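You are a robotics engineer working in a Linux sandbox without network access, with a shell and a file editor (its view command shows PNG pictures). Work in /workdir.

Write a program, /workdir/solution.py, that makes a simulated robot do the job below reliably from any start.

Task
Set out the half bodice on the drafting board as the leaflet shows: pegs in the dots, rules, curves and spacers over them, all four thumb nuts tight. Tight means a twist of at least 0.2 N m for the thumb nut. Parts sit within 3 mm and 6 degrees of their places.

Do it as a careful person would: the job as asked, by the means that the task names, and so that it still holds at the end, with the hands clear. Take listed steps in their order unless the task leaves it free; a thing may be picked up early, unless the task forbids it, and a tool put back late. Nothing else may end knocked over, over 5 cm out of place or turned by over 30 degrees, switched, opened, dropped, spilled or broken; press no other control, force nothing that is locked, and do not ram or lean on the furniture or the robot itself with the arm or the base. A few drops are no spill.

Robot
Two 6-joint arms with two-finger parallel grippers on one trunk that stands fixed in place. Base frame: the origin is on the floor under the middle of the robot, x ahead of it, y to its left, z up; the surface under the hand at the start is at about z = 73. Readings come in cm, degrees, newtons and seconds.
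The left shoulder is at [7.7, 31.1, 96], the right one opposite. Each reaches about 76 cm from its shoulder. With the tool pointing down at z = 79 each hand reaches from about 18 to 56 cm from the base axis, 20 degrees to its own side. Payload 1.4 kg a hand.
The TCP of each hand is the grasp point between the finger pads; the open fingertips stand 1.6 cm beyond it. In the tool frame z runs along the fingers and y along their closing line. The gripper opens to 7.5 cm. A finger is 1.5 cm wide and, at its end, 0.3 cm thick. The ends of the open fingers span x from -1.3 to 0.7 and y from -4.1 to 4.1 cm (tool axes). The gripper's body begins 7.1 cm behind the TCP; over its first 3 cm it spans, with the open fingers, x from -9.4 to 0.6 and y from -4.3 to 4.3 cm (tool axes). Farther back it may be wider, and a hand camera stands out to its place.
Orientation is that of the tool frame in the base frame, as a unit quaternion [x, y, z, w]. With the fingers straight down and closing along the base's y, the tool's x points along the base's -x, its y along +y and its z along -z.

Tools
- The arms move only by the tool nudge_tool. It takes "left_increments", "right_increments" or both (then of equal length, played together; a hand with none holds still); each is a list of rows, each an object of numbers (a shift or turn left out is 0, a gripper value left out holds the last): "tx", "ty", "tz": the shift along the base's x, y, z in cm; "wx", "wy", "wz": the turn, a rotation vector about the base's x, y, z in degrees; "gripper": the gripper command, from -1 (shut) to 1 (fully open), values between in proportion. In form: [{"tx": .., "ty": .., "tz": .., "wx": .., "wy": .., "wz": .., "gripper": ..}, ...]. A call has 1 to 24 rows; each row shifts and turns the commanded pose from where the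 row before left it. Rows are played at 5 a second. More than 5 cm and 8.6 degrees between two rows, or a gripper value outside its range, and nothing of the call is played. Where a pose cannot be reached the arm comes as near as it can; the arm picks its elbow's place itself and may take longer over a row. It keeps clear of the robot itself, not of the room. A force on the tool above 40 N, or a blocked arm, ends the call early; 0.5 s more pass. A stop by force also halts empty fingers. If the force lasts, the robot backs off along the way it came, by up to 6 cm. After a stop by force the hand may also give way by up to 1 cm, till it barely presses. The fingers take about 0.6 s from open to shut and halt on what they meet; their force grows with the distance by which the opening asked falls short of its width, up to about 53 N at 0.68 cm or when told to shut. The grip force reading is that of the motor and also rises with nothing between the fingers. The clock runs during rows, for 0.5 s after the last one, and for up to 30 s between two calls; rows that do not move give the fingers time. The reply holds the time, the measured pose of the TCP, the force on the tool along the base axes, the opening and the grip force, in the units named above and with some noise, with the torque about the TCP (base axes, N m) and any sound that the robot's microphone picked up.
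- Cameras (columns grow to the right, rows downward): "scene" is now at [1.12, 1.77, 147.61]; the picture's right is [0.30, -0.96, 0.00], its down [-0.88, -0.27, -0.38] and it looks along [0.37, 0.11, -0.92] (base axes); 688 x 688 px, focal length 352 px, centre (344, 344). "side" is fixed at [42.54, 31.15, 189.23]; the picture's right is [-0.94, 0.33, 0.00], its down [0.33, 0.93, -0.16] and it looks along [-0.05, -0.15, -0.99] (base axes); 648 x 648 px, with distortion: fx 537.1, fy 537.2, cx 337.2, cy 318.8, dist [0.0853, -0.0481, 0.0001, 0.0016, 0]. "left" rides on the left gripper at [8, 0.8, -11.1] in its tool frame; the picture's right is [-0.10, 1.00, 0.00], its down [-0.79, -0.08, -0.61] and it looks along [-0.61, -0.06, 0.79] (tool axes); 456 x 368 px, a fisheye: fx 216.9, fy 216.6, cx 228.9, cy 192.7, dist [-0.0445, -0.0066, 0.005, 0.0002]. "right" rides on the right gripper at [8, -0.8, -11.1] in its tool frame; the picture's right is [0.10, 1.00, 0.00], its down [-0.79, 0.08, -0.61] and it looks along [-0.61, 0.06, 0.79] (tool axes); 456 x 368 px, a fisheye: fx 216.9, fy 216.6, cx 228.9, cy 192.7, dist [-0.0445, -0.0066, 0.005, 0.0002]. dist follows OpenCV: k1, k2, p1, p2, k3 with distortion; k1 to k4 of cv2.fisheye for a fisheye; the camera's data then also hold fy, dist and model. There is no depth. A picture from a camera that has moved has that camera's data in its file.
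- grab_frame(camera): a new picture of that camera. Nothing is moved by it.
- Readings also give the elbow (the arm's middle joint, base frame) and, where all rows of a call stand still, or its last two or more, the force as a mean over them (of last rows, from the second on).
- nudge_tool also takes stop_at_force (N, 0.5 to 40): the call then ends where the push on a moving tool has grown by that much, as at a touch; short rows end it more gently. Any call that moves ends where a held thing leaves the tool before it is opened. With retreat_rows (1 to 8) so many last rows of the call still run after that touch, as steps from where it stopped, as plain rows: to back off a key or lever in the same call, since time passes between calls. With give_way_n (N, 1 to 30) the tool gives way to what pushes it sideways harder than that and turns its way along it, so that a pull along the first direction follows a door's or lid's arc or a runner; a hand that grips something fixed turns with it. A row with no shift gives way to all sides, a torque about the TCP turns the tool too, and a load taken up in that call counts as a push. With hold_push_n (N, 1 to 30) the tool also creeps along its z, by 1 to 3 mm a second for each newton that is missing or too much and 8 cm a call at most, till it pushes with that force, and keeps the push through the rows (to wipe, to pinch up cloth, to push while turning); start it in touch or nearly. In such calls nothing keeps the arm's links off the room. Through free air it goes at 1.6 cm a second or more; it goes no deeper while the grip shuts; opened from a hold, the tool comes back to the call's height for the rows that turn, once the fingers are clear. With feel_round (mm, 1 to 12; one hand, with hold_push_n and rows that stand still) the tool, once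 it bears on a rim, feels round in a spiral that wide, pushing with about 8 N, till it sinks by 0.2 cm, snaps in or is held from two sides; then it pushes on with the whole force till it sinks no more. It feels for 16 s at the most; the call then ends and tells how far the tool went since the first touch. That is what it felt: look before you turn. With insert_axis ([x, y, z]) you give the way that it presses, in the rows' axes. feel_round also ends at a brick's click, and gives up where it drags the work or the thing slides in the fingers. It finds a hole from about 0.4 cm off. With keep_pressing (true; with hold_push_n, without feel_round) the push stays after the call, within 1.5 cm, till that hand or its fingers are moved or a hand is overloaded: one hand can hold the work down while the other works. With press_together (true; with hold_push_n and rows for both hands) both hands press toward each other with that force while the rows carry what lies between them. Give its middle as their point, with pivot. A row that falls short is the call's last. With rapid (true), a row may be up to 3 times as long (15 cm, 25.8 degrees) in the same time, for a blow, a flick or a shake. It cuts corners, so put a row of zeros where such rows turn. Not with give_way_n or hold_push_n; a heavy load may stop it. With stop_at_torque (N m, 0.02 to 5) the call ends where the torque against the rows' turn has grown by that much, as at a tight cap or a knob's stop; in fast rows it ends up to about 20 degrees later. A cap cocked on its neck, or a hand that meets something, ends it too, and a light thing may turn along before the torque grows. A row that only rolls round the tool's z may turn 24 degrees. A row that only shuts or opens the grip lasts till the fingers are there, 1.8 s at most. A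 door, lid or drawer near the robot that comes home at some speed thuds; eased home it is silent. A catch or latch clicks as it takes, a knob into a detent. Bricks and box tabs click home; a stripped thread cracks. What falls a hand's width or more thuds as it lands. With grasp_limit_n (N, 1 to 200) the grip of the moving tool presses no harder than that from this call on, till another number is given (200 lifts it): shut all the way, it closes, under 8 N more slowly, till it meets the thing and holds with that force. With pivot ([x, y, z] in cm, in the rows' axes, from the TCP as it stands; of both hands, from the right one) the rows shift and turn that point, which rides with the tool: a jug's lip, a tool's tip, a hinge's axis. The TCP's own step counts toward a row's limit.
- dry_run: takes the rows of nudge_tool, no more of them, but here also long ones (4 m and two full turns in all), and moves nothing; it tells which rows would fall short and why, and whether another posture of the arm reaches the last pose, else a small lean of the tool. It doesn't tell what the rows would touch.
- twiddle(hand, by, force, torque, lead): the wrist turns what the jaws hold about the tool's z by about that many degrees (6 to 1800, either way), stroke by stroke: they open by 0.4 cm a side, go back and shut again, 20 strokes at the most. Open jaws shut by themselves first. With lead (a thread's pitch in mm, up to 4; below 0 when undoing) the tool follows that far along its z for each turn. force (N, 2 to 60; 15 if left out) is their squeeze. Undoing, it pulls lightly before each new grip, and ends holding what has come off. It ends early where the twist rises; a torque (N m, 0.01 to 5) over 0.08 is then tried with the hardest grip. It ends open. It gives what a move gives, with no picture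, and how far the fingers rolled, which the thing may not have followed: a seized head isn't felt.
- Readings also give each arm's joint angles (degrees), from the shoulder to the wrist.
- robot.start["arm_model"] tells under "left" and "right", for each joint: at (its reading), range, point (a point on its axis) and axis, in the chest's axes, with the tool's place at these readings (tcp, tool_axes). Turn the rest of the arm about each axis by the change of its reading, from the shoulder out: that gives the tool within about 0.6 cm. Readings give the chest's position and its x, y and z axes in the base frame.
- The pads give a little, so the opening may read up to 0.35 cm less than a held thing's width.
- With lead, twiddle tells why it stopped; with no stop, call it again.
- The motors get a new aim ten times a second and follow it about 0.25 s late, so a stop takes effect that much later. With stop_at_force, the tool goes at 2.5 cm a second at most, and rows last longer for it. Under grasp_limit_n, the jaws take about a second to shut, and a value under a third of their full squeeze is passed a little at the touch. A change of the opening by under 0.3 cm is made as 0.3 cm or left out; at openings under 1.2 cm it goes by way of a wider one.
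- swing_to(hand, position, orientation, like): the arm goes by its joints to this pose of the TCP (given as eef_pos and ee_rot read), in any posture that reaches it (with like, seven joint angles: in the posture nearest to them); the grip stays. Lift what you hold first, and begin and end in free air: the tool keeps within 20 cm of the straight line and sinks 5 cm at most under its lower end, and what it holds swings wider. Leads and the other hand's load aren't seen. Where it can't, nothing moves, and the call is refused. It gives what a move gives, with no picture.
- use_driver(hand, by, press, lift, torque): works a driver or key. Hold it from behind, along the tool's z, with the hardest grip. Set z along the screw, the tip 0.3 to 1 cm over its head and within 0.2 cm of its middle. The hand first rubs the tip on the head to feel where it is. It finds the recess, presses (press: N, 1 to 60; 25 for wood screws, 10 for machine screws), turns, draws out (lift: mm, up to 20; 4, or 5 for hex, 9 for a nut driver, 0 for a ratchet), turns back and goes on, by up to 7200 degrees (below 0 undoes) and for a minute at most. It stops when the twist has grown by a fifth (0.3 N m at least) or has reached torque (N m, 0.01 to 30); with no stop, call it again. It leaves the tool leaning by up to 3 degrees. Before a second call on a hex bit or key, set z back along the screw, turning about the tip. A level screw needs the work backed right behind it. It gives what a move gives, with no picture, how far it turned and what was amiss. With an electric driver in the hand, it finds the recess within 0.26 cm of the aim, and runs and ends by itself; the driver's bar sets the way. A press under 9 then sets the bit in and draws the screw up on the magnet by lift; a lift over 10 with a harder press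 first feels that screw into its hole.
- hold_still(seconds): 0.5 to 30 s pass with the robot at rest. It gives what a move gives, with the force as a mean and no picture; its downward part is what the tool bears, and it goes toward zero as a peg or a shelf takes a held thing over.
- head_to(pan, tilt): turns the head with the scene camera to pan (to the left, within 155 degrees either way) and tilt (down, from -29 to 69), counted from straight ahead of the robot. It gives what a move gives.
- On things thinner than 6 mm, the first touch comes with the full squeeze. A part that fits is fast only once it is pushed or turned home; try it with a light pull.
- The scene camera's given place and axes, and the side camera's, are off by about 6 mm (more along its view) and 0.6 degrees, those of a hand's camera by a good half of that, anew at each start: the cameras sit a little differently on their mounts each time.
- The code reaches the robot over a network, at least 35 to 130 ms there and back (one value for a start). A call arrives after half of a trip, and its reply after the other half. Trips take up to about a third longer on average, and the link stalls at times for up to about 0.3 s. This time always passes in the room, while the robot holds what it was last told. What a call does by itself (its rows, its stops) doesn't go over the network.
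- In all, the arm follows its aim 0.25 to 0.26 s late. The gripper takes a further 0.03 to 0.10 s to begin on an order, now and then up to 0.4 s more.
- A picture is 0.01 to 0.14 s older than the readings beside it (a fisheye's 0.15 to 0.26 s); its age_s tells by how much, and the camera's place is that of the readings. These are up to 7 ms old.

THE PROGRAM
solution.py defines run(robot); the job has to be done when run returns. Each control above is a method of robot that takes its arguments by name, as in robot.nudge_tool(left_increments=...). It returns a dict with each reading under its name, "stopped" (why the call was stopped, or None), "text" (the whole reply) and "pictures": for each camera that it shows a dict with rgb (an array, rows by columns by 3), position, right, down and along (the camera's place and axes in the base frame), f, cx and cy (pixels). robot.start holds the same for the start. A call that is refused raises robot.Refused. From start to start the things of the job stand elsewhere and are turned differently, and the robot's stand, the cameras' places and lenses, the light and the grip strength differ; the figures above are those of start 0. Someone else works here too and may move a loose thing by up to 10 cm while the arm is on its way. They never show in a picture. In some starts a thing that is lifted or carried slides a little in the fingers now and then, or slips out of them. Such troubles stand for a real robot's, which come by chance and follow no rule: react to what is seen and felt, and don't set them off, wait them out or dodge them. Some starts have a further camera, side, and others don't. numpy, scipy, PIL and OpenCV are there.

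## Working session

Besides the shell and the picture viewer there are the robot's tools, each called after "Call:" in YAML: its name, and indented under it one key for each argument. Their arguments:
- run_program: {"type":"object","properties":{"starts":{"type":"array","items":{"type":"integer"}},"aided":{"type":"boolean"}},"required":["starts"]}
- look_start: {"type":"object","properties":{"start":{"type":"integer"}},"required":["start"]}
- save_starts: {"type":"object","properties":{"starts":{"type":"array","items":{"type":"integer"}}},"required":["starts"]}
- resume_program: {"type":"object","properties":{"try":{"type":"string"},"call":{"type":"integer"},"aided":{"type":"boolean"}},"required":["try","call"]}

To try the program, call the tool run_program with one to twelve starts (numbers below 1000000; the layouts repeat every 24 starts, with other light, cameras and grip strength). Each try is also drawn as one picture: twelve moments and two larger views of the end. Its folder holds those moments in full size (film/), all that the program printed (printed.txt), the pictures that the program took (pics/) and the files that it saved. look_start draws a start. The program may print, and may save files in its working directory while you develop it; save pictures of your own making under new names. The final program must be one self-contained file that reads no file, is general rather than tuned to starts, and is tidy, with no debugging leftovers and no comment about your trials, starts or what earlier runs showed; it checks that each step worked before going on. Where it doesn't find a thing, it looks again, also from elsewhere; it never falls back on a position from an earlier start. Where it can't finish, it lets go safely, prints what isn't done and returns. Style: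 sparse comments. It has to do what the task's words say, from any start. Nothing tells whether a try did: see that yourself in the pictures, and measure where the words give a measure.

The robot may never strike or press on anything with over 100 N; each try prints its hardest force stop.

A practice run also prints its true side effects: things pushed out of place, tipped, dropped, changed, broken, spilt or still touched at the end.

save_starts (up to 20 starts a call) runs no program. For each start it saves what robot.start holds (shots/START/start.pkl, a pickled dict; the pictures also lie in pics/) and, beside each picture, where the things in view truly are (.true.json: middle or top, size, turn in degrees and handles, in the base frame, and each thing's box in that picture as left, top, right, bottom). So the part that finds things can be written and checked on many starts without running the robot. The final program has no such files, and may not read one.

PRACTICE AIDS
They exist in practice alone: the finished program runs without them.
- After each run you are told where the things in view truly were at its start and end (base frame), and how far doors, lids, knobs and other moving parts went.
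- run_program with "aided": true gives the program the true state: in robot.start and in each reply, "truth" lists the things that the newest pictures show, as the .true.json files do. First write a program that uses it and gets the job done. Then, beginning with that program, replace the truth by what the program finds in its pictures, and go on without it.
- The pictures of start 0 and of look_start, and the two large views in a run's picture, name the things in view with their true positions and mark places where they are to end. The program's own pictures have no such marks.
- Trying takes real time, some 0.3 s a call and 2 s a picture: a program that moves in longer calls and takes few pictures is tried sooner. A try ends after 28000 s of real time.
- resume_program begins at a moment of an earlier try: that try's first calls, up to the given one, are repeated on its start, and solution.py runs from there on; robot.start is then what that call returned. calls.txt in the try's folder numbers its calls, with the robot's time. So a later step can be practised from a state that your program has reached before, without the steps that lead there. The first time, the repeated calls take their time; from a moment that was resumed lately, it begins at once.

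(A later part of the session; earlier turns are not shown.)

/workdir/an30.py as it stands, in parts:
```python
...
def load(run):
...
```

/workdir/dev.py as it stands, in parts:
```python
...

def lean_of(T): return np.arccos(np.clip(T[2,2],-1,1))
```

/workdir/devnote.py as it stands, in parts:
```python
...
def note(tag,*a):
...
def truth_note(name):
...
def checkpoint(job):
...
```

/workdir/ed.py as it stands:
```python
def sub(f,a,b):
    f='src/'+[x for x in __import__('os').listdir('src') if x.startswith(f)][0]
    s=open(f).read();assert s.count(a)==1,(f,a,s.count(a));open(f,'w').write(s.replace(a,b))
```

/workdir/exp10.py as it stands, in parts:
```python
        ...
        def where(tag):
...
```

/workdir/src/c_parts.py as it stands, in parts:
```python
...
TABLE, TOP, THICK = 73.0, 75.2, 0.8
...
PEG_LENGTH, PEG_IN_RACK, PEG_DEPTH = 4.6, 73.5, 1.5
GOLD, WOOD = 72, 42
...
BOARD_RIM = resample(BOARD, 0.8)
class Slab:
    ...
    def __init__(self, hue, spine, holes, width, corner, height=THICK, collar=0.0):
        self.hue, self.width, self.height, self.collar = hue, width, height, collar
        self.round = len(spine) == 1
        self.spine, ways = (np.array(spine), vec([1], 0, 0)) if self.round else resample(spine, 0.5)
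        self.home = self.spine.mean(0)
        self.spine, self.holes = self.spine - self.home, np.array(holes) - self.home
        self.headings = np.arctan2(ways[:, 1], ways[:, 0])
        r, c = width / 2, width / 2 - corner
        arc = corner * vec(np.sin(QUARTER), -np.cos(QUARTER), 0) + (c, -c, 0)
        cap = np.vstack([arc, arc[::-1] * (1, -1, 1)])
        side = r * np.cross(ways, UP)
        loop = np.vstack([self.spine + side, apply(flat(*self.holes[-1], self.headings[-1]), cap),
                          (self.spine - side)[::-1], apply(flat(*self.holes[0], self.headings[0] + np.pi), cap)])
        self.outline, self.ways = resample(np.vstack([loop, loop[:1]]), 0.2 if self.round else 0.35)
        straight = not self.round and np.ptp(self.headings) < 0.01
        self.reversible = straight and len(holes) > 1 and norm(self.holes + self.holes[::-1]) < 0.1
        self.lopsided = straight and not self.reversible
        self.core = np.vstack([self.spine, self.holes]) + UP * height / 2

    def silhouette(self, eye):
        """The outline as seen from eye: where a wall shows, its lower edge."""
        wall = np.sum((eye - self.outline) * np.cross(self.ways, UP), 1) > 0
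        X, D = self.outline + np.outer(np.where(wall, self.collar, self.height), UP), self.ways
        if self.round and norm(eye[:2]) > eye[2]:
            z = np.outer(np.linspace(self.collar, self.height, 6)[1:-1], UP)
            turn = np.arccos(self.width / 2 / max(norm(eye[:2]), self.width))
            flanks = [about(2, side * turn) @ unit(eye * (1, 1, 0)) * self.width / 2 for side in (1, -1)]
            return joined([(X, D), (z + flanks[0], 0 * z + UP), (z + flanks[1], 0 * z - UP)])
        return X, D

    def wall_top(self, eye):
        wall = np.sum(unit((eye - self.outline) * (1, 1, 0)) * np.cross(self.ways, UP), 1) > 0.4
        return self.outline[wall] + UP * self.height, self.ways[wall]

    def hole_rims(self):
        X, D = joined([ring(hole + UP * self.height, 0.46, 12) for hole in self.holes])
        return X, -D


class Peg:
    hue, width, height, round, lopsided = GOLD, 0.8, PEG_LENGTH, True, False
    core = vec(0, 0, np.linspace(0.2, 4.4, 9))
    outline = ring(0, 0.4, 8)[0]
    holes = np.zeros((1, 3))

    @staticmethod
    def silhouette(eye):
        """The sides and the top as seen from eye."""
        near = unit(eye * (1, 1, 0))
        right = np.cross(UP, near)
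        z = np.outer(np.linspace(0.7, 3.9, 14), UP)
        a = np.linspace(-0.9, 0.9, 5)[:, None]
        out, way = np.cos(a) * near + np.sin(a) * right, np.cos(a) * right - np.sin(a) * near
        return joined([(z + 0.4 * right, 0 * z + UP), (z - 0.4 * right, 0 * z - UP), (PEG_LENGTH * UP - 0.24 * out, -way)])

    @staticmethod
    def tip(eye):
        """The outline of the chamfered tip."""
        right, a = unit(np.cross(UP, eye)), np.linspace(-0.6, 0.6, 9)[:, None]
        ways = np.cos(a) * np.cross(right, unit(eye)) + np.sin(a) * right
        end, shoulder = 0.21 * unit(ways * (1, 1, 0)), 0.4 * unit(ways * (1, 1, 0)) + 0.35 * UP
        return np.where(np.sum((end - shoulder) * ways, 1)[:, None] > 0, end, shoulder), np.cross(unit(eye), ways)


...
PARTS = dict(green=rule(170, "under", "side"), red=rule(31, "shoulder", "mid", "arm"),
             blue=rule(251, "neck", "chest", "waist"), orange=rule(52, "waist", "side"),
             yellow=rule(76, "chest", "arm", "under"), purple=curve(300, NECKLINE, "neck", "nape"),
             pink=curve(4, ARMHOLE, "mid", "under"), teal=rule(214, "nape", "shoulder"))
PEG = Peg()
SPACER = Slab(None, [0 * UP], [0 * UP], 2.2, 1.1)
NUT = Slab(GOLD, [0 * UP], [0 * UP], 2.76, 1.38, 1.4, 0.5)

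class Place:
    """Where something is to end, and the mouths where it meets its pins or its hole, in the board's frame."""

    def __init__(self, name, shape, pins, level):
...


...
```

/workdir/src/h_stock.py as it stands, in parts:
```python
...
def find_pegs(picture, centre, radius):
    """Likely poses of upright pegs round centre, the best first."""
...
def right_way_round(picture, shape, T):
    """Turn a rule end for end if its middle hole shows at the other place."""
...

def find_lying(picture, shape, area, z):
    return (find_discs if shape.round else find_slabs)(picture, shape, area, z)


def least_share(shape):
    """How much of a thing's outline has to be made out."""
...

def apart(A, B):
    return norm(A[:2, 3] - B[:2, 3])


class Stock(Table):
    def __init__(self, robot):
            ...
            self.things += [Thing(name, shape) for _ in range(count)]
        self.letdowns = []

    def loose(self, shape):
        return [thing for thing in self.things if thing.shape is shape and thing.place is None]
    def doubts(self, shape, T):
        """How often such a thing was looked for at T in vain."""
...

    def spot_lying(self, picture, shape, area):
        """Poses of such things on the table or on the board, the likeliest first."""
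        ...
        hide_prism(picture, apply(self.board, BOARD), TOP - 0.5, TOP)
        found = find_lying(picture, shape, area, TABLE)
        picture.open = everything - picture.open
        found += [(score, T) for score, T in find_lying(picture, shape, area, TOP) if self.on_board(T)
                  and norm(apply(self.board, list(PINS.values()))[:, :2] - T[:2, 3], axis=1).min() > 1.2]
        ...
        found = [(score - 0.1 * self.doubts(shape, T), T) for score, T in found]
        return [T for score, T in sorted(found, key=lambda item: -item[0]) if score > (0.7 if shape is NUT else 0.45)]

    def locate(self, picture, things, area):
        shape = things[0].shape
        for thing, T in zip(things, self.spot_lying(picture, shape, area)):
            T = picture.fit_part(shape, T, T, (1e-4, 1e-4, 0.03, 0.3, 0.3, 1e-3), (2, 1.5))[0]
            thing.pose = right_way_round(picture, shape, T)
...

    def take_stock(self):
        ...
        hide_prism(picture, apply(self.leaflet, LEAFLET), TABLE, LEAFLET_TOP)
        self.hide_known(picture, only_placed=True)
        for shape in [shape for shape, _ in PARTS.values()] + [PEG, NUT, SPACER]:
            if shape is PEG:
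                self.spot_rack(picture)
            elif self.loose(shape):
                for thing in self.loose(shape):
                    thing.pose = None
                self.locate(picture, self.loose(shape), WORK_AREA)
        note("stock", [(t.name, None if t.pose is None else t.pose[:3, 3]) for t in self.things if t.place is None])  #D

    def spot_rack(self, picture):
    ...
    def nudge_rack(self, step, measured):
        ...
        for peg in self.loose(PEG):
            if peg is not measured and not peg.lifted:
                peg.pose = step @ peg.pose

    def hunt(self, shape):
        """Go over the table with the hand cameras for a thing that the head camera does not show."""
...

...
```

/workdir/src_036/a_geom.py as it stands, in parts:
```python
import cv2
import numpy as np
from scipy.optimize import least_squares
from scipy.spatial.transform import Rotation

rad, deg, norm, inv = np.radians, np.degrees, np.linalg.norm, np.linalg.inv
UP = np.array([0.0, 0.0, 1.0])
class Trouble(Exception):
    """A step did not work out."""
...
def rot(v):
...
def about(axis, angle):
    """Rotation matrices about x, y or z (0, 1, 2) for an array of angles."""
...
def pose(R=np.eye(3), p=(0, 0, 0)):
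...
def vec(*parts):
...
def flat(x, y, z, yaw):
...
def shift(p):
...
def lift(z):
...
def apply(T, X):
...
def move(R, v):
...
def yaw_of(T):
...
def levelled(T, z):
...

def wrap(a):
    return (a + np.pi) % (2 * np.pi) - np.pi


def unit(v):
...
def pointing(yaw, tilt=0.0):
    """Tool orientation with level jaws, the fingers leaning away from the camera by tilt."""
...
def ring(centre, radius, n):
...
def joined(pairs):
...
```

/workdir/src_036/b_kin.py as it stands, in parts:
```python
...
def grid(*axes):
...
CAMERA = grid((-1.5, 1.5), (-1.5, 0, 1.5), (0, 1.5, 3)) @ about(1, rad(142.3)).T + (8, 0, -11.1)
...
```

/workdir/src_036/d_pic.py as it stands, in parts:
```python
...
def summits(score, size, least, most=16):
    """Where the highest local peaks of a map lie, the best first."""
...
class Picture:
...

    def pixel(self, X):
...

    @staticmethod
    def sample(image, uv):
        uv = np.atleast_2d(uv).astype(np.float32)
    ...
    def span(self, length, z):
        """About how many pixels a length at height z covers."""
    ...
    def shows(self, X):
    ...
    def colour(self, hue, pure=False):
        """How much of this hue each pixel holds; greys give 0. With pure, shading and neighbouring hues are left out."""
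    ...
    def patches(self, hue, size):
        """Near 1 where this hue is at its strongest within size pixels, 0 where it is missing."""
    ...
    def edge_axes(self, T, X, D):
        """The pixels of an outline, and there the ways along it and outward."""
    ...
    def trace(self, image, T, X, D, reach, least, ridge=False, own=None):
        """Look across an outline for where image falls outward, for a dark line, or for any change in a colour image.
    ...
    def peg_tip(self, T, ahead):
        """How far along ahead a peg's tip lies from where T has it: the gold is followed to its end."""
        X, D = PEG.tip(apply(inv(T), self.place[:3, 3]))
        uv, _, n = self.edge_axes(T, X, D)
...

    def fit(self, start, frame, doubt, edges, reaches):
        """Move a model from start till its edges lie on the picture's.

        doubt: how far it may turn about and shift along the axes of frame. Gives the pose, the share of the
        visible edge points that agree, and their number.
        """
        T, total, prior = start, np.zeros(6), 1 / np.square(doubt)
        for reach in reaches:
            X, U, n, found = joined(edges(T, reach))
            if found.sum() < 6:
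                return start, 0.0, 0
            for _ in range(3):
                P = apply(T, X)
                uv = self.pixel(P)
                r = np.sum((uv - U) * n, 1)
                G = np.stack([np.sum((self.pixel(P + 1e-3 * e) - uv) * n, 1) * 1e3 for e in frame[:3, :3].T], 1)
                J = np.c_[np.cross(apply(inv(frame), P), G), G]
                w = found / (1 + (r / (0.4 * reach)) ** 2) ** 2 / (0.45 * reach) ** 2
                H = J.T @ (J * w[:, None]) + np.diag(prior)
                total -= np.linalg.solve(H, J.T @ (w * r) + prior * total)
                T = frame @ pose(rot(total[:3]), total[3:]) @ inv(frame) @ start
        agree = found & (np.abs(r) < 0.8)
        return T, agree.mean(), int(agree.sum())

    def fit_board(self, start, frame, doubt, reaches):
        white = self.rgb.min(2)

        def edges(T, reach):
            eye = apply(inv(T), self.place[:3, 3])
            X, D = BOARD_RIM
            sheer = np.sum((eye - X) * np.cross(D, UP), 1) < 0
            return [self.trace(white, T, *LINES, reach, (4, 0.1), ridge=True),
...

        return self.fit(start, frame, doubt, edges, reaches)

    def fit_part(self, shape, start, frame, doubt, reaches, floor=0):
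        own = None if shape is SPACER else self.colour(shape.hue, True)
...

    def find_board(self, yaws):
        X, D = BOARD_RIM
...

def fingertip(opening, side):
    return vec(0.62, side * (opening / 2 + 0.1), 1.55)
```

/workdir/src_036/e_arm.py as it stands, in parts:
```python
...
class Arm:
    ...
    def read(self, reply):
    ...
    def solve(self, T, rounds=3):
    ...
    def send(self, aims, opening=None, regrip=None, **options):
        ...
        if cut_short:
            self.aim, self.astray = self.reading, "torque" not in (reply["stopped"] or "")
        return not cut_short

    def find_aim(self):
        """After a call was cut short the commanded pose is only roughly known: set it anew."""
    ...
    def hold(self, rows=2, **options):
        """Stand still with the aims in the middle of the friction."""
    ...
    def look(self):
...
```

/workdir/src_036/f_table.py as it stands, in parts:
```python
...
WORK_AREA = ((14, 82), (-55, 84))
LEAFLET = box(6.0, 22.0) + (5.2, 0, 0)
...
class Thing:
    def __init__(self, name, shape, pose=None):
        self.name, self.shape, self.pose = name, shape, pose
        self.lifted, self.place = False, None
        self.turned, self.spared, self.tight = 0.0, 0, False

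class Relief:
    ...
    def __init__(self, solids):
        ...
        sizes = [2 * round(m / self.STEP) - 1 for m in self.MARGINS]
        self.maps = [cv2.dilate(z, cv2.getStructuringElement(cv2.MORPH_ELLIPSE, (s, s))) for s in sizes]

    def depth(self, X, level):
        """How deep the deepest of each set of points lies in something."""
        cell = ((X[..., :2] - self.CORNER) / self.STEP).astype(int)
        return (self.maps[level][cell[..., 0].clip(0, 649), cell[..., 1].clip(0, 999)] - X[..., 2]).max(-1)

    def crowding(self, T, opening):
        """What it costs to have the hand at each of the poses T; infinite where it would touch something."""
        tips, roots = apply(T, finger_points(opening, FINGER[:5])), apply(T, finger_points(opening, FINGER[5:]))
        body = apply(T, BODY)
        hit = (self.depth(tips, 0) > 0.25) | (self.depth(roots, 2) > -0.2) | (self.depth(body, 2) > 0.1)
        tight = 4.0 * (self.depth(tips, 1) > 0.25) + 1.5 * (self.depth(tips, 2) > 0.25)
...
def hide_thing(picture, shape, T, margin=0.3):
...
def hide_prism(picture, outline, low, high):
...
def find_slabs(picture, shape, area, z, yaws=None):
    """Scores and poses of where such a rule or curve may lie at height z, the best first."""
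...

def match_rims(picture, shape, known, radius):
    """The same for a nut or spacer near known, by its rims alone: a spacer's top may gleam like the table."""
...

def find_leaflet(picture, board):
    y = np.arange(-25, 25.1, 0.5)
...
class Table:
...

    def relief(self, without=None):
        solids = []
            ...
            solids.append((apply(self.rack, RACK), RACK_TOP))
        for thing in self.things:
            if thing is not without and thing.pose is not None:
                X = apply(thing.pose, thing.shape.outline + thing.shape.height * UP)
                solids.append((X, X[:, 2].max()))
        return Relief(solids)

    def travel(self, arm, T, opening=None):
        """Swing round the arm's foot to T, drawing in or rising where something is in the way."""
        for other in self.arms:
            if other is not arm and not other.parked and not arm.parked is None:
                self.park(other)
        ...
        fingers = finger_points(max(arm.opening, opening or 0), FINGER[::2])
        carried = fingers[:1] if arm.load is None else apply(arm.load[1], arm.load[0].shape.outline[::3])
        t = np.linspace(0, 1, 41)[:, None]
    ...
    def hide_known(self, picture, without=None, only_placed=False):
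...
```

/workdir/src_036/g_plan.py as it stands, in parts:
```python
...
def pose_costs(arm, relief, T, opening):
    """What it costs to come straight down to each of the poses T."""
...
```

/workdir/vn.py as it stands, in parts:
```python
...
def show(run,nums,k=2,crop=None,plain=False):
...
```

View /workdir/v/a.png

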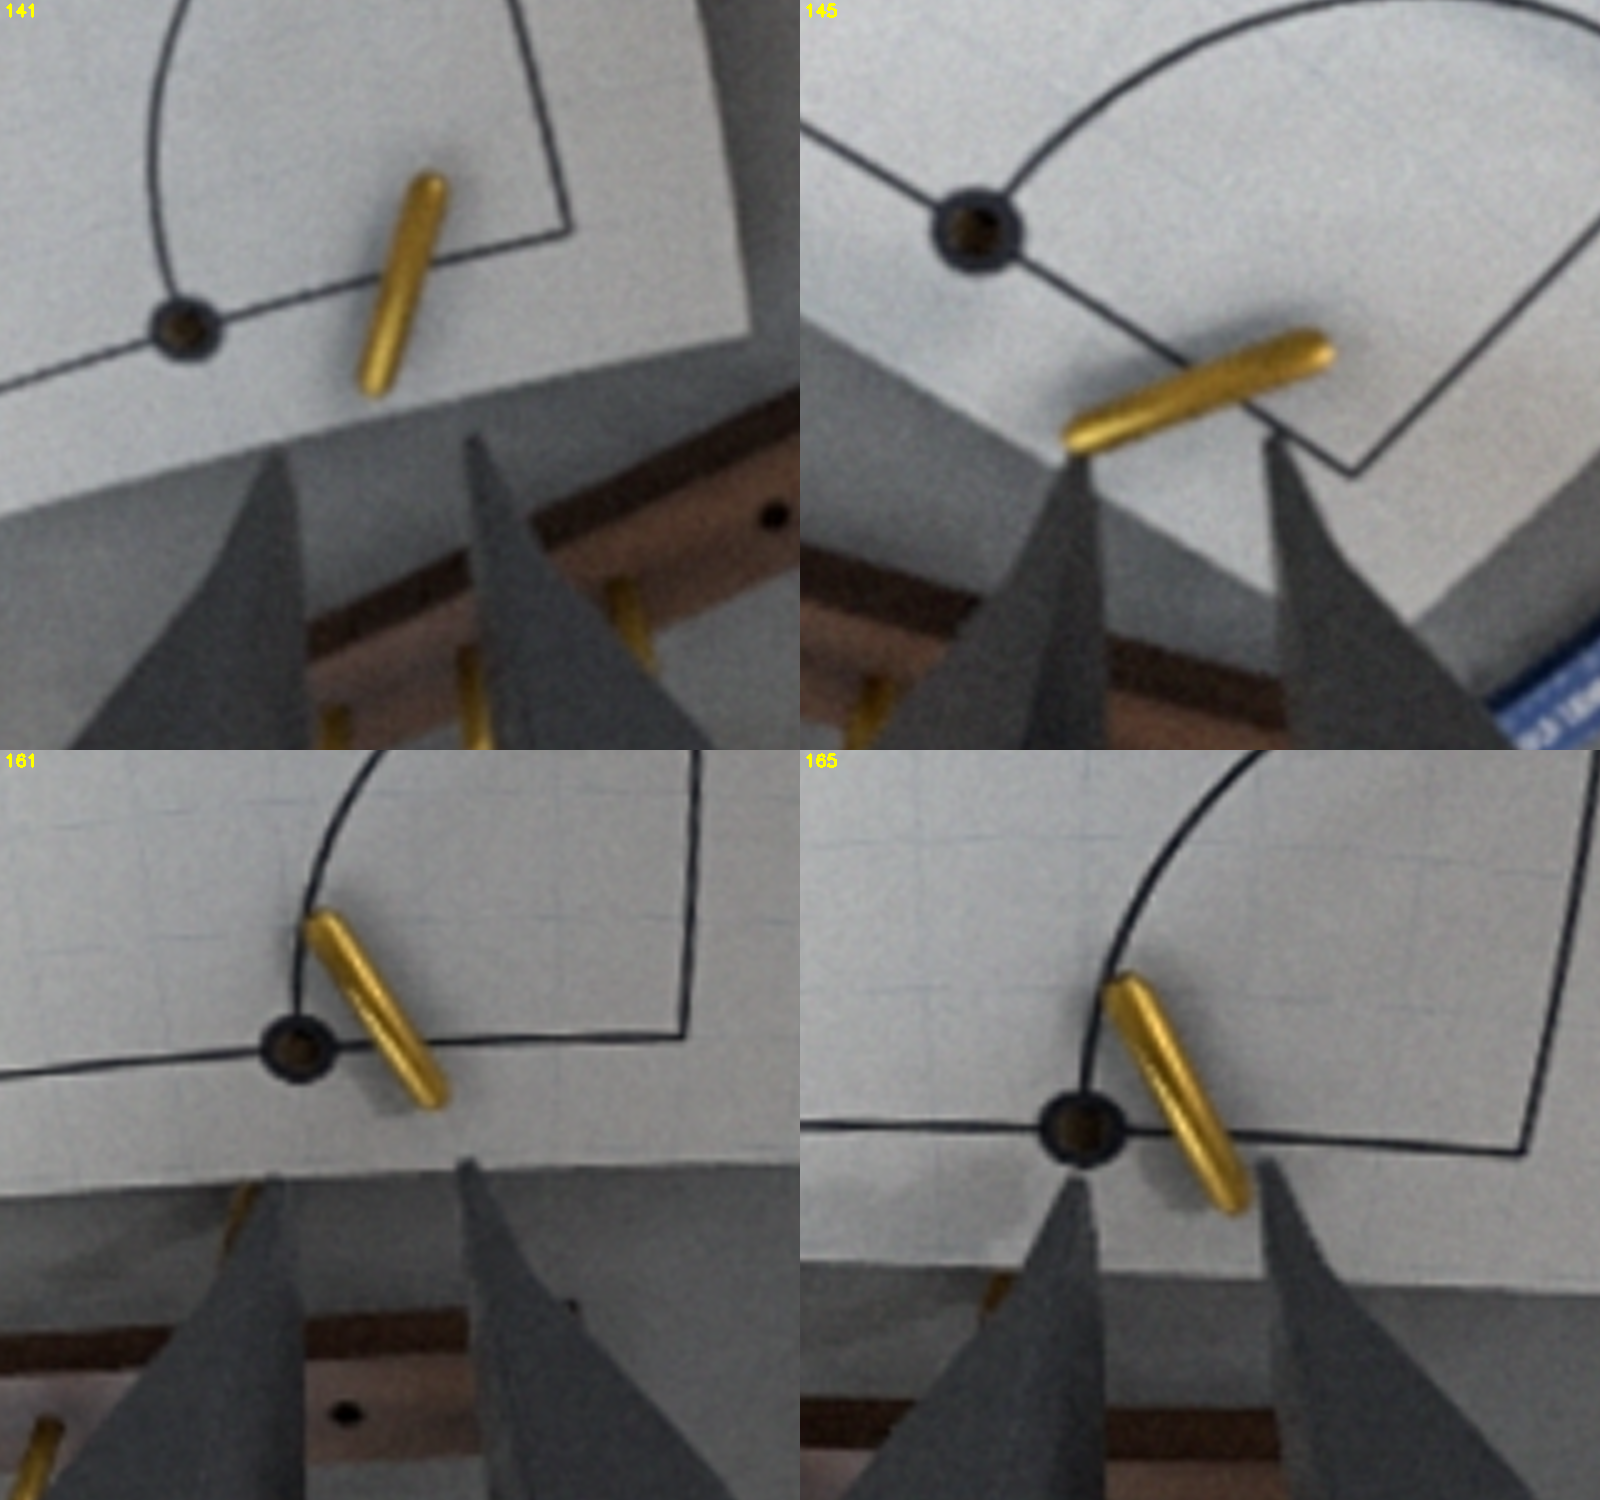

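```bash
cd /workdir && cp -r src src_040 && python3 - <<'E'
from ed import sub
# geometry
sub('a','''def wrap(a):''','''def lean_of(T):
    return np.arccos(np.clip(T[..., 2, 2], -1, 1))


def askew(T):
    return lean_of(T) > 0.01


def apart(A, B):
    return norm(A[:2, 3] - B[:2, 3])


def wrap(a):''')
sub('h','''def apart(A, B):
    return norm(A[:2, 3] - B[:2, 3])


''','')
# parts
sub('c','''        self.core = np.vstack([self.spine, self.holes]) + UP * height / 2
''','''        self.core = np.vstack([self.spine, self.holes]) + UP * height / 2
        self.middle = UP * (collar + height) / 2
        self.hull = np.vstack([self.outline + height * UP, self.outline + collar * UP, self.outline * (0.55 if collar else 1)])
''')
sub('c','''        """The outline as seen from eye: where a wall shows, its lower edge."""
        wall = np.sum((eye - self.outline) * np.cross(self.ways, UP), 1) > 0
        X, D = self.outline + np.outer(np.where(wall, self.collar, self.height), UP), self.ways
        if self.round and norm(eye[:2]) > eye[2]:''','''        """The outline as seen from eye: where a wall shows, its farther edge."""
        wall = np.sum((eye - self.outline) * np.cross(self.ways, UP), 1) * eye[2] > 0
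        X, D = self.outline + np.outer(np.where(wall, self.collar, self.height), UP), self.ways * np.sign(eye[2])
        if self.round and norm(eye[:2]) > abs(eye[2]):''')
sub('c','''        wall = np.sum(unit((eye - self.outline) * (1, 1, 0)) * np.cross(self.ways, UP), 1) > 0.4
        return self.outline[wall] + UP * self.height, self.ways[wall]

    def hole_rims(self):
        X, D = joined([ring(hole + UP * self.height, 0.46, 12) for hole in self.holes])
        return X, -D
''','''        wall = (np.sum(unit((eye - self.outline) * (1, 1, 0)) * np.cross(self.ways, UP), 1) > 0.4) & (eye[2] > 0)
        return self.outline[wall] + UP * self.height, self.ways[wall]

    def hole_rims(self, eye):
        X, D = joined([ring(hole + UP * self.height * (eye[2] > 0), 0.46, 12) for hole in self.holes])
        return X, -D * np.sign(eye[2])
''')
sub('c','''    outline = ring(0, 0.4, 8)[0]
    holes = np.zeros((1, 3))
''','''    outline = ring(0, 0.4, 12)[0]
    holes, middle = np.zeros((1, 3)), UP * PEG_LENGTH / 2
    hull = np.vstack([outline + PEG_LENGTH * UP, outline])
''')
sub('c','''class Place:''','''def tipped(shape, lean):
    """The pose of a round thing that leans so far, resting on the ground with its middle over the origin."""
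    T = pose(about(1, lean)) @ shift(-shape.middle)
    return lift(-apply(T, shape.hull)[..., 2].min(-1)) @ T


class Place:''')
# picture
sub('d','''    def fit(self, start, frame, doubt, edges, reaches):
        """Move a model from start till its edges lie on the picture's.

        doubt: how far it may turn about and shift along the axes of frame. Gives the pose, the share of the
        visible edge points that agree, and their number.
        """
        T, total, prior = start, np.zeros(6), 1 / np.square(doubt)
        for reach in reaches:
            X, U, n, found = joined(edges(T, reach))
            if found.sum() < 6:
                return start, 0.0, 0
            for _ in range(3):
                P = apply(T, X)
                uv = self.pixel(P)
                r = np.sum((uv - U) * n, 1)
                G = np.stack([np.sum((self.pixel(P + 1e-3 * e) - uv) * n, 1) * 1e3 for e in frame[:3, :3].T], 1)
                J = np.c_[np.cross(apply(inv(frame), P), G), G]
                w = found / (1 + (r / (0.4 * reach)) ** 2) ** 2 / (0.45 * reach) ** 2
                H = J.T @ (J * w[:, None]) + np.diag(prior)
                total -= np.linalg.solve(H, J.T @ (w * r) + prior * total)
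                T = frame @ pose(rot(total[:3]), total[3:]) @ inv(frame) @ start
        agree = found & (np.abs(r) < 0.8)
        return T, agree.mean(), int(agree.sum())

    def fit_board(self, start, frame, doubt, reaches):
        white = self.rgb.min(2)

        def edges(T, reach):
''','''    def edge_misses(self, P, U, n, frame):
        """How far points lie from their traced edges, and how that changes with turns and shifts in frame."""
        uv = self.pixel(P)
        G = np.stack([np.sum((self.pixel(P + 1e-3 * e) - uv) * n, 1) * 1e3 for e in frame[:3, :3].T], 1)
        return np.sum((uv - U) * n, 1), np.c_[np.cross(apply(inv(frame), P), G), G]

    def fit_board(self, start, frame, doubt, reaches):
        white = self.rgb.min(2)

        def edges(_, T, reach):
''')
s=open('src/d_pic.py').read()
a=s.index('        return self.fit(start, frame, doubt, edges, reaches)\n\n    def fit_part');b=s.index('    def find_board')
s=s[:a]+'        return fit([self], start, frame, doubt, edges, reaches)\n\n'+s[b:]
s=s.replace('''def fingertip(opening, side):
    return vec(''','''def fit(pictures, start, frame, doubt, edges, reaches):
    """Move a model from start till its edges lie on the pictures'.

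    doubt: how far it may turn about and shift along the axes of frame. Gives the pose, the share of the
    visible edge points that agree, and their number.
    """
    T, total, prior = start, np.zeros(6), 1 / np.square(doubt)
    for reach in reaches:
        traces = [joined(edges(picture, T, reach)) for picture in pictures]
        found = np.concatenate([trace[3] for trace in traces])
        if found.sum() < 6:
            return start, 0.0, 0
        for _ in range(3):
            r, J = joined([picture.edge_misses(apply(T, X), U, n, frame) for picture, (X, U, n, _) in zip(pictures, traces)])
            w = found / (1 + (r / (0.4 * reach)) ** 2) ** 2 / (0.45 * reach) ** 2
            H = J.T @ (J * w[:, None]) + np.diag(prior)
            total -= np.linalg.solve(H, J.T @ (w * r) + prior * total)
            T = frame @ pose(rot(total[:3]), total[3:]) @ inv(frame) @ start
    agree = found & (np.abs(r) < 0.8)
    return T, agree.mean(), int(agree.sum())


def fit_part(pictures, shape, start, frame, doubt, reaches, floor=0):
    hues = {picture: picture.colour(shape.hue, True) for picture in pictures if shape.hue}

    def edges(picture, T, reach):
        eye = picture.eye(T)
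        X, D = shape.silhouette(eye)
        shown = apply(T, X)[:, 2] > floor
        X, D = X[shown], D[shown]
        holes = [] if shape is PEG else [picture.trace(picture.rgb, T, *shape.hole_rims(eye), min(reach, 2 if shape is SPACER else 3), (12, 0))]
        if shape is SPACER:
            return [picture.trace(picture.grey, T, X, -D, min(reach, 2.5), (5, 0.1)),
                    picture.trace(picture.grey, T, *shape.wall_top(eye), min(reach, 2), (12, 0.25))] + holes
        if reach > 3:
            return [picture.trace(hues[picture], T, X, D, reach, (0.04, 0.25))]
        return [picture.trace(picture.rgb, T, X, D, reach, (10, 0), own=hues[picture])] + holes

    return fit(pictures, start, frame, doubt, edges, reaches)


def fingertip(opening, side):
    return vec(''')
s=s.replace('''    @staticmethod
    def sample(''','''    def eye(self, T):
        return apply(inv(T), self.place[:3, 3])

    @staticmethod
    def sample(''')
s=s.replace('PEG.tip(apply(inv(T), self.place[:3, 3]))','PEG.tip(self.eye(T))')
s=s.replace('''            eye = apply(inv(T), self.place[:3, 3])
            X, D = BOARD_RIM
            sheer = np.sum((eye - X)''','''            X, D = BOARD_RIM
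            sheer = np.sum((self.eye(T) - X)''')
open('src/d_pic.py','w').write(s)
import re
for f in ('h_stock','i_hands'):
    s=open(f'src/{f}.py').read();s=s.replace('picture.fit_part(shape,','fit_part([picture], shape,');open(f'src/{f}.py','w').write(s)
E
grep -n "fit_part\|\.fit(\|def fit\| fit(" src/*.py
```

```text
src/d_pic.py:170:    def fit_board(self, start, frame, doubt, reaches):
src/d_pic.py:180:        return fit([self], start, frame, doubt, edges, reaches)
src/d_pic.py:215:def fit(pictures, start, frame, doubt, edges, reaches):
src/d_pic.py:237:def fit_part(pictures, shape, start, frame, doubt, reaches, floor=0):
src/d_pic.py:253:    return fit(pictures, start, frame, doubt, edges, reaches)
src/h_stock.py:72:            T = fit_part([picture], shape, T, T, (1e-4, 1e-4, 0.03, 0.3, 0.3, 1e-3), (2, 1.5))[0]
src/h_stock.py:151:                T, share, count = fit_part([picture], shape, guess, guess @ lift(shape.height), doubt, (6, 4, 2.5, 1.5), floor)
src/i_hands.py:126:        def fit(start):
src/i_hands.py:127:            return fit_part([picture], shape, start, frame, doubt, (3, 2, 1.5))
src/i_hands.py:130:        T, share, count = fit(expected)
src/i_hands.py:136:                unslid = fit(shift(frame[:3, 0] * (frame[:3, 0] @ (expected - rival[0])[:3, 3])) @ rival[0])
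src/i_hands.py:280:            T, share, count = fit_part([picture], shape, goal, goal, doubt, (4, 2.5, 1.5), TOP)
```

```bash
cd /workdir && python3 - <<'E'
from ed import sub
import re
# ---- table
sub('f','''        self.lifted, self.place = False, None
''','''        self.lifted, self.traced, self.place = False, False, None
''')
sub('f','''        self.maps = [cv2.dilate(z, cv2.getStructuringElement(cv2.MORPH_ELLIPSE, (s, s))) for s in sizes]

    def depth(self, X, level):
        """How deep the deepest of each set of points lies in something."""
        cell = ((X[..., :2] - self.CORNER) / self.STEP).astype(int)
        return (self.maps[level][cell[..., 0].clip(0, 649), cell[..., 1].clip(0, 999)] - X[..., 2]).max(-1)
''','''        self.maps = [cv2.dilate(z, cv2.getStructuringElement(cv2.MORPH_ELLIPSE, (s, s))) for s in sizes]
        self.maps.append(cv2.morphologyEx(z, cv2.MORPH_OPEN, np.ones((7, 7))))

    def height(self, X, level=-1):
        """The heights under points; with no level given, pins are left out."""
        cell = ((X[..., :2] - self.CORNER) / self.STEP).astype(int)
        return self.maps[level][cell[..., 0].clip(0, 649), cell[..., 1].clip(0, 999)]

    def depth(self, X, level):
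        """How deep the deepest of each set of points lies in something."""
        return (self.height(X, level) - X[..., 2]).max(-1)
''')
s=open('src/f_table.py').read()
a=s.index('def match_rims');b=s.index('def find_leaflet')
s=s[:a]+'''def rim_matcher(pictures, shape):
    """A function that gives the same for a nut or spacer near a pose, by its rims alone: its top may gleam like the table."""
    levels = [np.log(p.rgb.max(2) + 20) / 0.3 if shape is SPACER else p.colour(GOLD) / -15 for p in pictures]

    def match(known, radius, step=0.08):
        steps = np.arange(-radius, radius, step)
        offsets, rims = vec(steps[:, None], steps, 0), []

        def rises(X, D):
            n = picture.edge_axes(known, X, D)[2]
            uv = picture.pixel(apply(known, X) + offsets[:, :, None])
            rise = picture.sample(level, uv + 1.3 * n) - picture.sample(level, uv - 1.3 * n)
            return np.clip(rise, -1, 1) * picture.sample(picture.open, uv)

        for picture, level in zip(pictures, levels):
            eye = picture.eye(known)
            rims.append(rises(*shape.silhouette(eye)))
            if shape is SPACER:
                rims.append(np.abs(rises(*shape.hole_rims(eye))))
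                if len(shape.wall_top(eye)[0]):
                    rims.append(-rises(*shape.wall_top(eye)))
        score = np.concatenate(rims, 2).mean(2).astype(np.float32)
        return [(score[p], shift(offsets[p]) @ known) for p in summits(score, 21, 0.25)]

    return match


def disc_spots(picture, shape, area, z):
    """Where something like a nut or spacer stands out from the ground on nearly all sides."""
    step, radius = 0.15, shape.width / 2
    xs, ys = (np.arange(lo - 3, hi + 3, step) for lo, hi in area)
    uv = picture.pixel(vec(xs[:, None], ys, z + 0.6 * shape.height))
    if shape is SPACER:
        image = -np.log(picture.rgb.max(2) + 10) - 0.5 * np.ptp(picture.rgb, axis=2) / (picture.grey + 15)
    else:
        image = picture.patches(GOLD, picture.span(5, z))
    view, seen = cv2.GaussianBlur(picture.sample(image, uv), (0, 0), 1.3), picture.sample(picture.open, uv) > 0
    steps = []
    for way in ring(0, 1, 16)[0][:, :2]:
        inner, outer = (-np.rint(way * r / step).astype(int) for r in (0.62 * radius, radius + 0.75))
        steps.append((np.roll(view, inner, (0, 1)) - np.roll(view, outer, (0, 1))) * np.roll(seen, inner, (0, 1)))
    score = cv2.GaussianBlur(np.sort(np.minimum(steps, 0.7), 0)[2:8].mean(0), (0, 0), 1)[20:-20, 20:-20]
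    return [shift((xs[i + 20], ys[j + 20], z)) for i, j in summits(score, 21, 0.1, 50)]


def find_discs(picture, shape, area, z):
    match = rim_matcher([picture], shape)
    return best_first(found for T in disc_spots(picture, shape, area, z) for found in match(T, 0.5)[:1])


def best_first(scored):
    return sorted(scored, key=lambda item: -item[0])


def square(T, reach):
    return [(c - reach, c + reach) for c in T[:2, 3]]


'''+s[b:]
open('src/f_table.py','w').write(s)
sub('f','''                X = apply(thing.pose, thing.shape.outline + thing.shape.height * UP)
                solids.append((X, X[:, 2].max()))
''','''                X = apply(thing.pose, thing.shape.hull)
                rim = cv2.convexHull(np.float32(X[:, :2]))[:, 0] if thing.shape.round else X[:len(thing.shape.outline)]
                solids.append((rim, X[:, 2].max()))
''')
sub('f','arm.load[0].shape.outline[::3])','arm.load[0].shape.hull[::5])')

# ---- arm
sub('e','''            self.aim, self.astray = self.reading, "torque" not in (reply["stopped"] or "")
''','''            self.aim, self.astray = self.reading, "torque" not in (reply["stopped"] or "")
            if self.load is not None and "left the tool" in (reply["stopped"] or ""):
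                raise Trouble(f"the {self.load[0].name} slipped out of the fingers")
''')

# ---- stock
sub('h','''class Stock(Table):''','''def fallen_pegs(views, shape, site, relief):
    """Poses of a peg in any attitude: the line on which most lies of what all views show as narrow and gold."""
    step = 0.2
    steps = np.arange(-9, 9, step)
    X = vec(site[0, 3] + steps[:, None, None], site[1, 3] + steps[:, None], np.arange(TABLE - 1, TOP + 6, step))
    gold, seen = [], []
    for view in views:
        image = cv2.morphologyEx(np.minimum(view.colour(GOLD, True) / 0.2, 1), cv2.MORPH_TOPHAT, np.ones((17, 17)))
        sight_line = X[..., None, :] + unit(view.place[:3, 3] - X)[..., None, :] * np.arange(0.6, 3.1, 0.8)[:, None]
        seen.append(view.shows(X) & (relief.height(sight_line) < sight_line[..., 2]).all(-1))
        gold.append(np.where(seen[-1], view.sample(image, view.pixel(X)), 1))
    solid = gaussian_filter(np.min(gold, 0) * np.minimum(np.sum(seen, 0) / 2, 1) ** 2 * (relief.height(X) < X[..., 2]), 1.2)
    cells = np.transpose(np.unravel_index(np.argsort(-solid, axis=None)[:1500], solid.shape))
    R = np.array([about(2, yaw) @ about(1, lean) for lean in rad(np.arange(0, 91, 9))
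                  for yaw in np.linspace(0, 2 * np.pi, 1 + int(40 * np.sin(lean)), endpoint=False)])
    score = 0
    for along in np.linspace(-2, 2, 9) / step:
        at = np.rint(cells[:, None] + along * R[:, :, 2]).astype(int).clip(0, np.array(solid.shape) - 1)
        score = score + solid[at[..., 0], at[..., 1], at[..., 2]] / 9
    i, j = np.unravel_index(score.argmax(), score.shape)
    note("hull", score.max(), X[tuple(cells[i])], R[j][:, 2])  #D
    return [[pose(R[j], X[tuple(cells[i])]) @ shift(-shape.middle)]] if score.max() > 0.2 else []


def fallen_discs(views, shape, site, relief):
    """For each spot that looks like a nut or spacer, its likeliest attitudes."""
    spots = []
    for view in views:
        for T in disc_spots(view, shape, square(site, 11), TABLE + 1)[:4]:
            eye = view.place[:3, 3]
            ray = eye + np.outer(np.arange(8, 50, 0.1), unit(T[:3, 3] + 0.6 * shape.height * UP - eye))
            spot = ray[np.argmax(ray[:, 2] < relief.height(ray) + 0.8)]
            spot[2] = relief.height(spot)
            if all(norm(spot - other) > 0.8 for other in spots):
                spots.append(spot)
    leans = rad([0, 180] + [30, 60, 90, 120, 150] if shape is NUT else [0, 30, 60, 90])
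    attitudes = [flat(0, 0, 0, yaw) @ tipped(shape, lean) for lean in leans
                 for yaw in rad(np.arange(0, 360, 30 if np.sin(lean) > 0.1 else 360))]
    match = rim_matcher(views, shape)
    matches = [best_first(found for A in attitudes for found in match(shift(spot) @ A, 0.8, 0.13)[:1]) for spot in spots]
    note("discs", [(np.array(spot), [(round(float(s), 2), int(deg(lean_of(T)))) for s, T in found[:3]]) for spot, found in zip(spots, matches)])  #D
    return [[T for k, (_, T) in enumerate(found) if k < 4 or np.sin(lean_of(T)) < 0.1] for found in matches if found]


def fallen_slabs(views, shape, site, relief):
    return [[T for view in views for z in (TABLE, TABLE + 1.4, TOP + 0.6)
             for _, T in find_slabs(view, shape, square(site, 11), z)[:1]]]


def come_to_rest(shape, T, relief):
    """A measured pose, made level and set on the ground if it is nearly so. A round thing's y is made level."""
    middle, axis = apply(T, shape.middle), T[:3, 2] * (1 if shape is NUT else np.sign(T[2, 2]))
    lean = np.arccos(axis[2].clip(-1, 1))
    if shape.round:
        lean = np.pi * round(lean / np.pi) if np.sin(lean) < 0.2 else lean
        T = pose(about(2, np.arctan2(axis[1], axis[0])) @ about(1, lean), middle) @ shift(-shape.middle)
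    X = apply(T, shape.outline)
    grounds = np.r_[relief.height(X), relief.height(X) - 1.4] if shape is PEG else relief.height(X)
    ground = grounds[np.abs(grounds - T[2, 3]).argmin()]
    level = lean == 0 if shape.round else np.abs(X[:, 2] - ground).max() < 0.25
    return levelled(T, ground) if level else T


def find_fallen(views, shape, site, relief):
    """Poses of such things round site, however they lie, from several views."""
    finder = fallen_pegs if shape is PEG else fallen_discs if shape.round else fallen_slabs
    doubt = (0.15, 0.15, 0.15, 0.3, 0.3, 0.5 if shape is PEG else 0.05) if shape.round else (0.2, 0.2, 0.1, 1.5, 1.5, 1.5)
    reaches = (4, 2.5, 1.5) if shape.round else (14, 10, 6, 4, 2.5, 1.5)
    found = []
    for guesses in finder(views, shape, site, relief):
        fits = [fit_part(views, shape, T, shift(apply(T, shape.middle)), doubt, reaches) for T in guesses]
        note("fits", [(round(float(share), 2), count, int(deg(lean_of(T)))) for T, share, count in fits])  #D
        fits = [(count * (1 + 0.15 * (lean_of(T) < 0.2)), T) for T, share, count in fits if share > least_share(shape) and count > 25]
        found += best_first(fits)[:1]
    poses = []
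    for _, T in best_first(found):
        if all(norm(apply(T, shape.middle) - apply(other, shape.middle)) > 0.8 * shape.width for other in poses):
            poses.append(come_to_rest(shape, T, relief))
    return poses


class Stock(Table):''')
sub('h','''        self.letdowns = []

    def loose(''','''        self.letdowns, self.mishaps = [], []

    def loose(''')
sub('h','''        return [T for score, T in sorted(found, key=lambda item: -item[0]) if''','''        return [T for score, T in best_first(found) if''')
sub('h','''        self.hide_known(picture, only_placed=True)
        for shape in [shape for shape, _ in PARTS.values()] + [PEG, NUT, SPACER]:
            if shape is PEG:
                self.spot_rack(picture)
            elif self.loose(shape):
                for thing in self.loose(shape):
                    thing.pose = None
                self.locate(picture, self.loose(shape), WORK_AREA)
''','''        for thing in self.things:
            if thing.place is not None or thing.traced:
                hide_thing(picture, thing.shape, thing.pose)
        for shape in [shape for shape, _ in PARTS.values()] + [PEG, NUT, SPACER]:
            things = [thing for thing in self.loose(shape) if not thing.traced]
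            if shape is PEG:
                self.spot_rack(picture)
            elif things:
                self.locate(picture, things)
''')
sub('h','''    def locate(self, picture, things, area):
        shape = things[0].shape
        for thing, T in zip(things, self.spot_lying(picture, shape, area)):
''','''    def locate(self, picture, things):
        shape = things[0].shape
        for thing in things:
            thing.pose = None
        for thing, T in zip(things, self.spot_lying(picture, shape)):
''')
sub('h','def spot_lying(self, picture, shape, area):','def spot_lying(self, picture, shape):')
sub('h','''        found = find_lying(picture, shape, area, TABLE)''','''        find = find_discs if shape.round else find_slabs
        found = find(picture, shape, WORK_AREA, TABLE)''')
sub('h','find_lying(picture, shape, area, TOP)','find(picture, shape, WORK_AREA, TOP)')
sub('h','''def find_lying(picture, shape, area, z):
    return (find_discs if shape.round else find_slabs)(picture, shape, area, z)


''','')
s=open('src/h_stock.py').read()
a=s.index('    def hunt(')
s=s[:a]+'''    def lose(self, thing, T):
        """Note that a thing may lie anywhere near T now, and in any attitude."""
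        thing.pose, thing.place, thing.traced = None, None, False
        self.mishaps.append((thing.shape, T))

    def views_of(self, site):
        """Up to three hand pictures of a place, from different sides."""
        yaw, tilt, far = grid(rad(np.arange(0, 360, 15)), rad((-15, 0, 15, 28, 40)), (21, 27)).T
        toward = np.outer(far, (-0.26, 0, 0.97)) + CAMERA[4]
        T = flat(*site[:2, 3], TOP, yaw) @ pose(pointing(0, tilt)) @ shift(-toward)
        sides, relief, tours = move(T[:, :3, :3], (-0.26, 0, 0.97)), self.relief(), []
        for arm in self.arms:
            costs, total, chosen = pose_costs(arm, relief, T, 7.5) + (tilt / 0.4) ** 2 + far / 3, arm.parked, []
            while len(chosen) < 3 and np.isfinite(costs).any():
                chosen.append(costs.argmin())
                total += costs.min() - 100
                gaps = norm(sides - sides[chosen[-1]], axis=1)
                costs = costs + np.where(gaps < 0.15, np.inf, 60 * np.maximum(0.6 - gaps, 0) ** 2)
            tours.append((total, arm, T[chosen]))
        _, arm, tour = min(tours, key=lambda tour: tour[0])
        views = []
        for T in tour:
            self.travel(arm, T, 7.5)
            arm.hold()
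            views.append(arm.look())
            hide_prism(views[-1], apply(self.leaflet, LEAFLET), TABLE, TABLE + 18)
        return views

    def look_round(self, shape, site):
        """Look closely for such things near site. Tells whether one was found that had been missing."""
        missing = [thing for thing in self.loose(shape) if thing.pose is None]
        views = self.views_of(site) if missing or shape is not PEG else []
        if views and shape is PEG and not missing[0].lifted:
            self.spot_rack(views[0])
        elif len(views) > 1:
            for thing in self.things:
                if thing.shape is shape and thing.pose is not None and (shape is PEG or thing.place is not None):
                    for view in views:
                        hide_thing(view, shape, thing.pose, 0)
            for view in views: note("round", view, None, None)  #D
            checkpoint(self); NOTES.append(("site", CLOCK["calls"], site, None, self.loose(shape)[0].name, None))  #D
            for T in find_fallen(views, shape, site, self.relief(*self.loose(shape))):
                self.assign(shape, right_way_round(views[0], shape, T))
        return any(thing.pose is not None for thing in missing)

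    def assign(self, shape, T):
        """Take T for the thing that was thought to be there, else for a missing one, else for the least certain."""
        def rank(thing):
            if thing.pose is None:
                return 1
            return 0 if apart(thing.pose, T) < 2 else 9 + 9 * thing.traced - self.doubts(shape, thing.pose)

        thing = min(self.loose(shape)[::-1], key=rank)
        thing.pose, thing.traced = T, True
        note("FOUND", thing.name, apply(T, shape.middle), T[2, 3], "lean", deg(lean_of(T)), "yaw", deg(yaw_of(T))); truth_note(thing.name)  #D

    def hunt(self, shape):
        """Go over the table with the hand cameras for a thing that the head camera does not show."""
        lost = min(self.loose(shape), key=lambda thing: thing.pose is not None)
        last = self.board if lost.pose is None else lost.pose
        lost.pose, lost.traced = None, False
        sites = flat(*grid((28, 45, 62), range(-45, 82, 17)).T, TABLE, 0)
        if not any(self.look_round(shape, site) for site in sorted([last, *sites], key=lambda T: apart(T, last))):
            self.letdowns = []

    def sight(self, arm, thing, search):
        """Measure a loose thing with the hand camera. Someone may have moved it, a rule even along itself."""
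        picture, shape, known = arm.look(), thing.shape, thing.pose
        if not thing.traced:
            self.hide_known(picture, only_placed=True)
        z, guesses = known[2, 3], []
        doubt = (rad(0.2), rad(0.2), 1e-4 if shape.round else 0.04, 0.4, 0.4, {NUT: 0.2, SPACER: 0.1}.get(shape, 0.03))
        floor = z + (1.5 if shape is PEG else -0.1)
        if askew(known):
            doubt, floor = (rad(0.5), rad(0.5), rad(2), 0.3, 0.3, 0.03), 0
        elif not shape.round:
            guesses = [T for _, T in find_slabs(picture, shape, square(known, 11), z, yaw_of(known) + rad(np.arange(-30, 31, 3)))[:3]]
        elif search and shape is PEG:
            guesses = find_pegs(picture, known[:3, 3], 3)
        elif shape is SPACER:
            guesses = [T for _, T in rim_matcher([picture], shape)(known, 3)[:3]]
        elif search:
            guesses = [T for _, T in find_discs(picture, shape, square(known, 4), z)[:3]]
        others, fits = [other.pose for other in self.loose(shape) if other.pose is not None], []
        for guess in sorted(guesses, key=lambda T: apart(T, known))[:3] + [known]:
            if all(apart(guess, other) >= apart(guess, known) for other in others):
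                frame = flat(*apply(guess, shape.middle), yaw_of(guess))
                T, share, count = fit_part([picture], shape, guess, frame, doubt, (6, 4, 2.5, 1.5), floor)
                note("sight", picture, thing, T, share, count, "moved", (T[:2, 3] - known[:2, 3]) * 10, deg(wrap(yaw_of(T) - yaw_of(known))))  #D
                if share > least_share(shape) and count >= 7:
                    fits.append((count * (1.25 - 0.25 / share) + 4 * (apart(T, known) < 0.7), T))
                    if shape.round:
                        break
        if not fits:
            self.letdowns.append((shape, known))
            self.lose(thing, known)
            raise Trouble(f"the {thing.name} is not where it was")
        T = best_first(fits)[0][1]
        thing.pose = right_way_round(picture, shape, T if askew(known) else levelled(T, z))
        if shape is PEG and search and not thing.lifted:
            self.nudge_rack(shift((thing.pose - known)[:3, 3]), thing)


'''
open('src/h_stock.py','w').write(s)
sub('h','''            if peg is not measured and not peg.lifted:''','''            if peg is not measured and not peg.lifted and peg.pose is not None:''')
sub('f','def relief(self, without=None):','def relief(self, *without):')
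sub('f','''            if thing is not without and thing.pose is not None:
                X = apply(thing.pose, thing.shape.hull)''','''            if thing not in without and thing.pose is not None:
                X = apply(thing.pose, thing.shape.hull)''')
sub('a','import cv2\nimport numpy as np\n','import cv2\nimport numpy as np\nfrom scipy.ndimage import gaussian_filter\n')
E
python3 -c "
from dev import *
print(CAMERA[:9])"; tail -c 300 src/h_stock.py; head -c 200 src/i_hands.py; git -C . status 2>/dev/null | head -1
```

```text
[[  9.19  -1.5  -10.18]
 [ 10.1   -1.5  -11.37]
 [ 11.02  -1.5  -12.56]
 [  9.19   0.   -10.18]
 [ 10.1    0.   -11.37]
 [ 11.02   0.   -12.56]
 [  9.19   1.5  -10.18]
 [ 10.1    1.5  -11.37]
 [ 11.02   1.5  -12.56]]
e(f"the {thing.name} is not where it was")
        T = best_first(fits)[0][1]
        thing.pose = right_way_round(picture, shape, T if askew(known) else levelled(T, z))
        if shape is PEG and search and not thing.lifted:
            self.nudge_rack(shift((thing.pose - known)[:3, 3]), thing)


# ---------------------------------------------------------------- taking and putting

PAD = np.array([[0.0, 0.0, 1.2]])
SLIDES = [(0.4, 0), (-0.4, 0), (0.8, 0), (-0.8, 0), (0, 3), (0, -3), (0, 6), (0
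```

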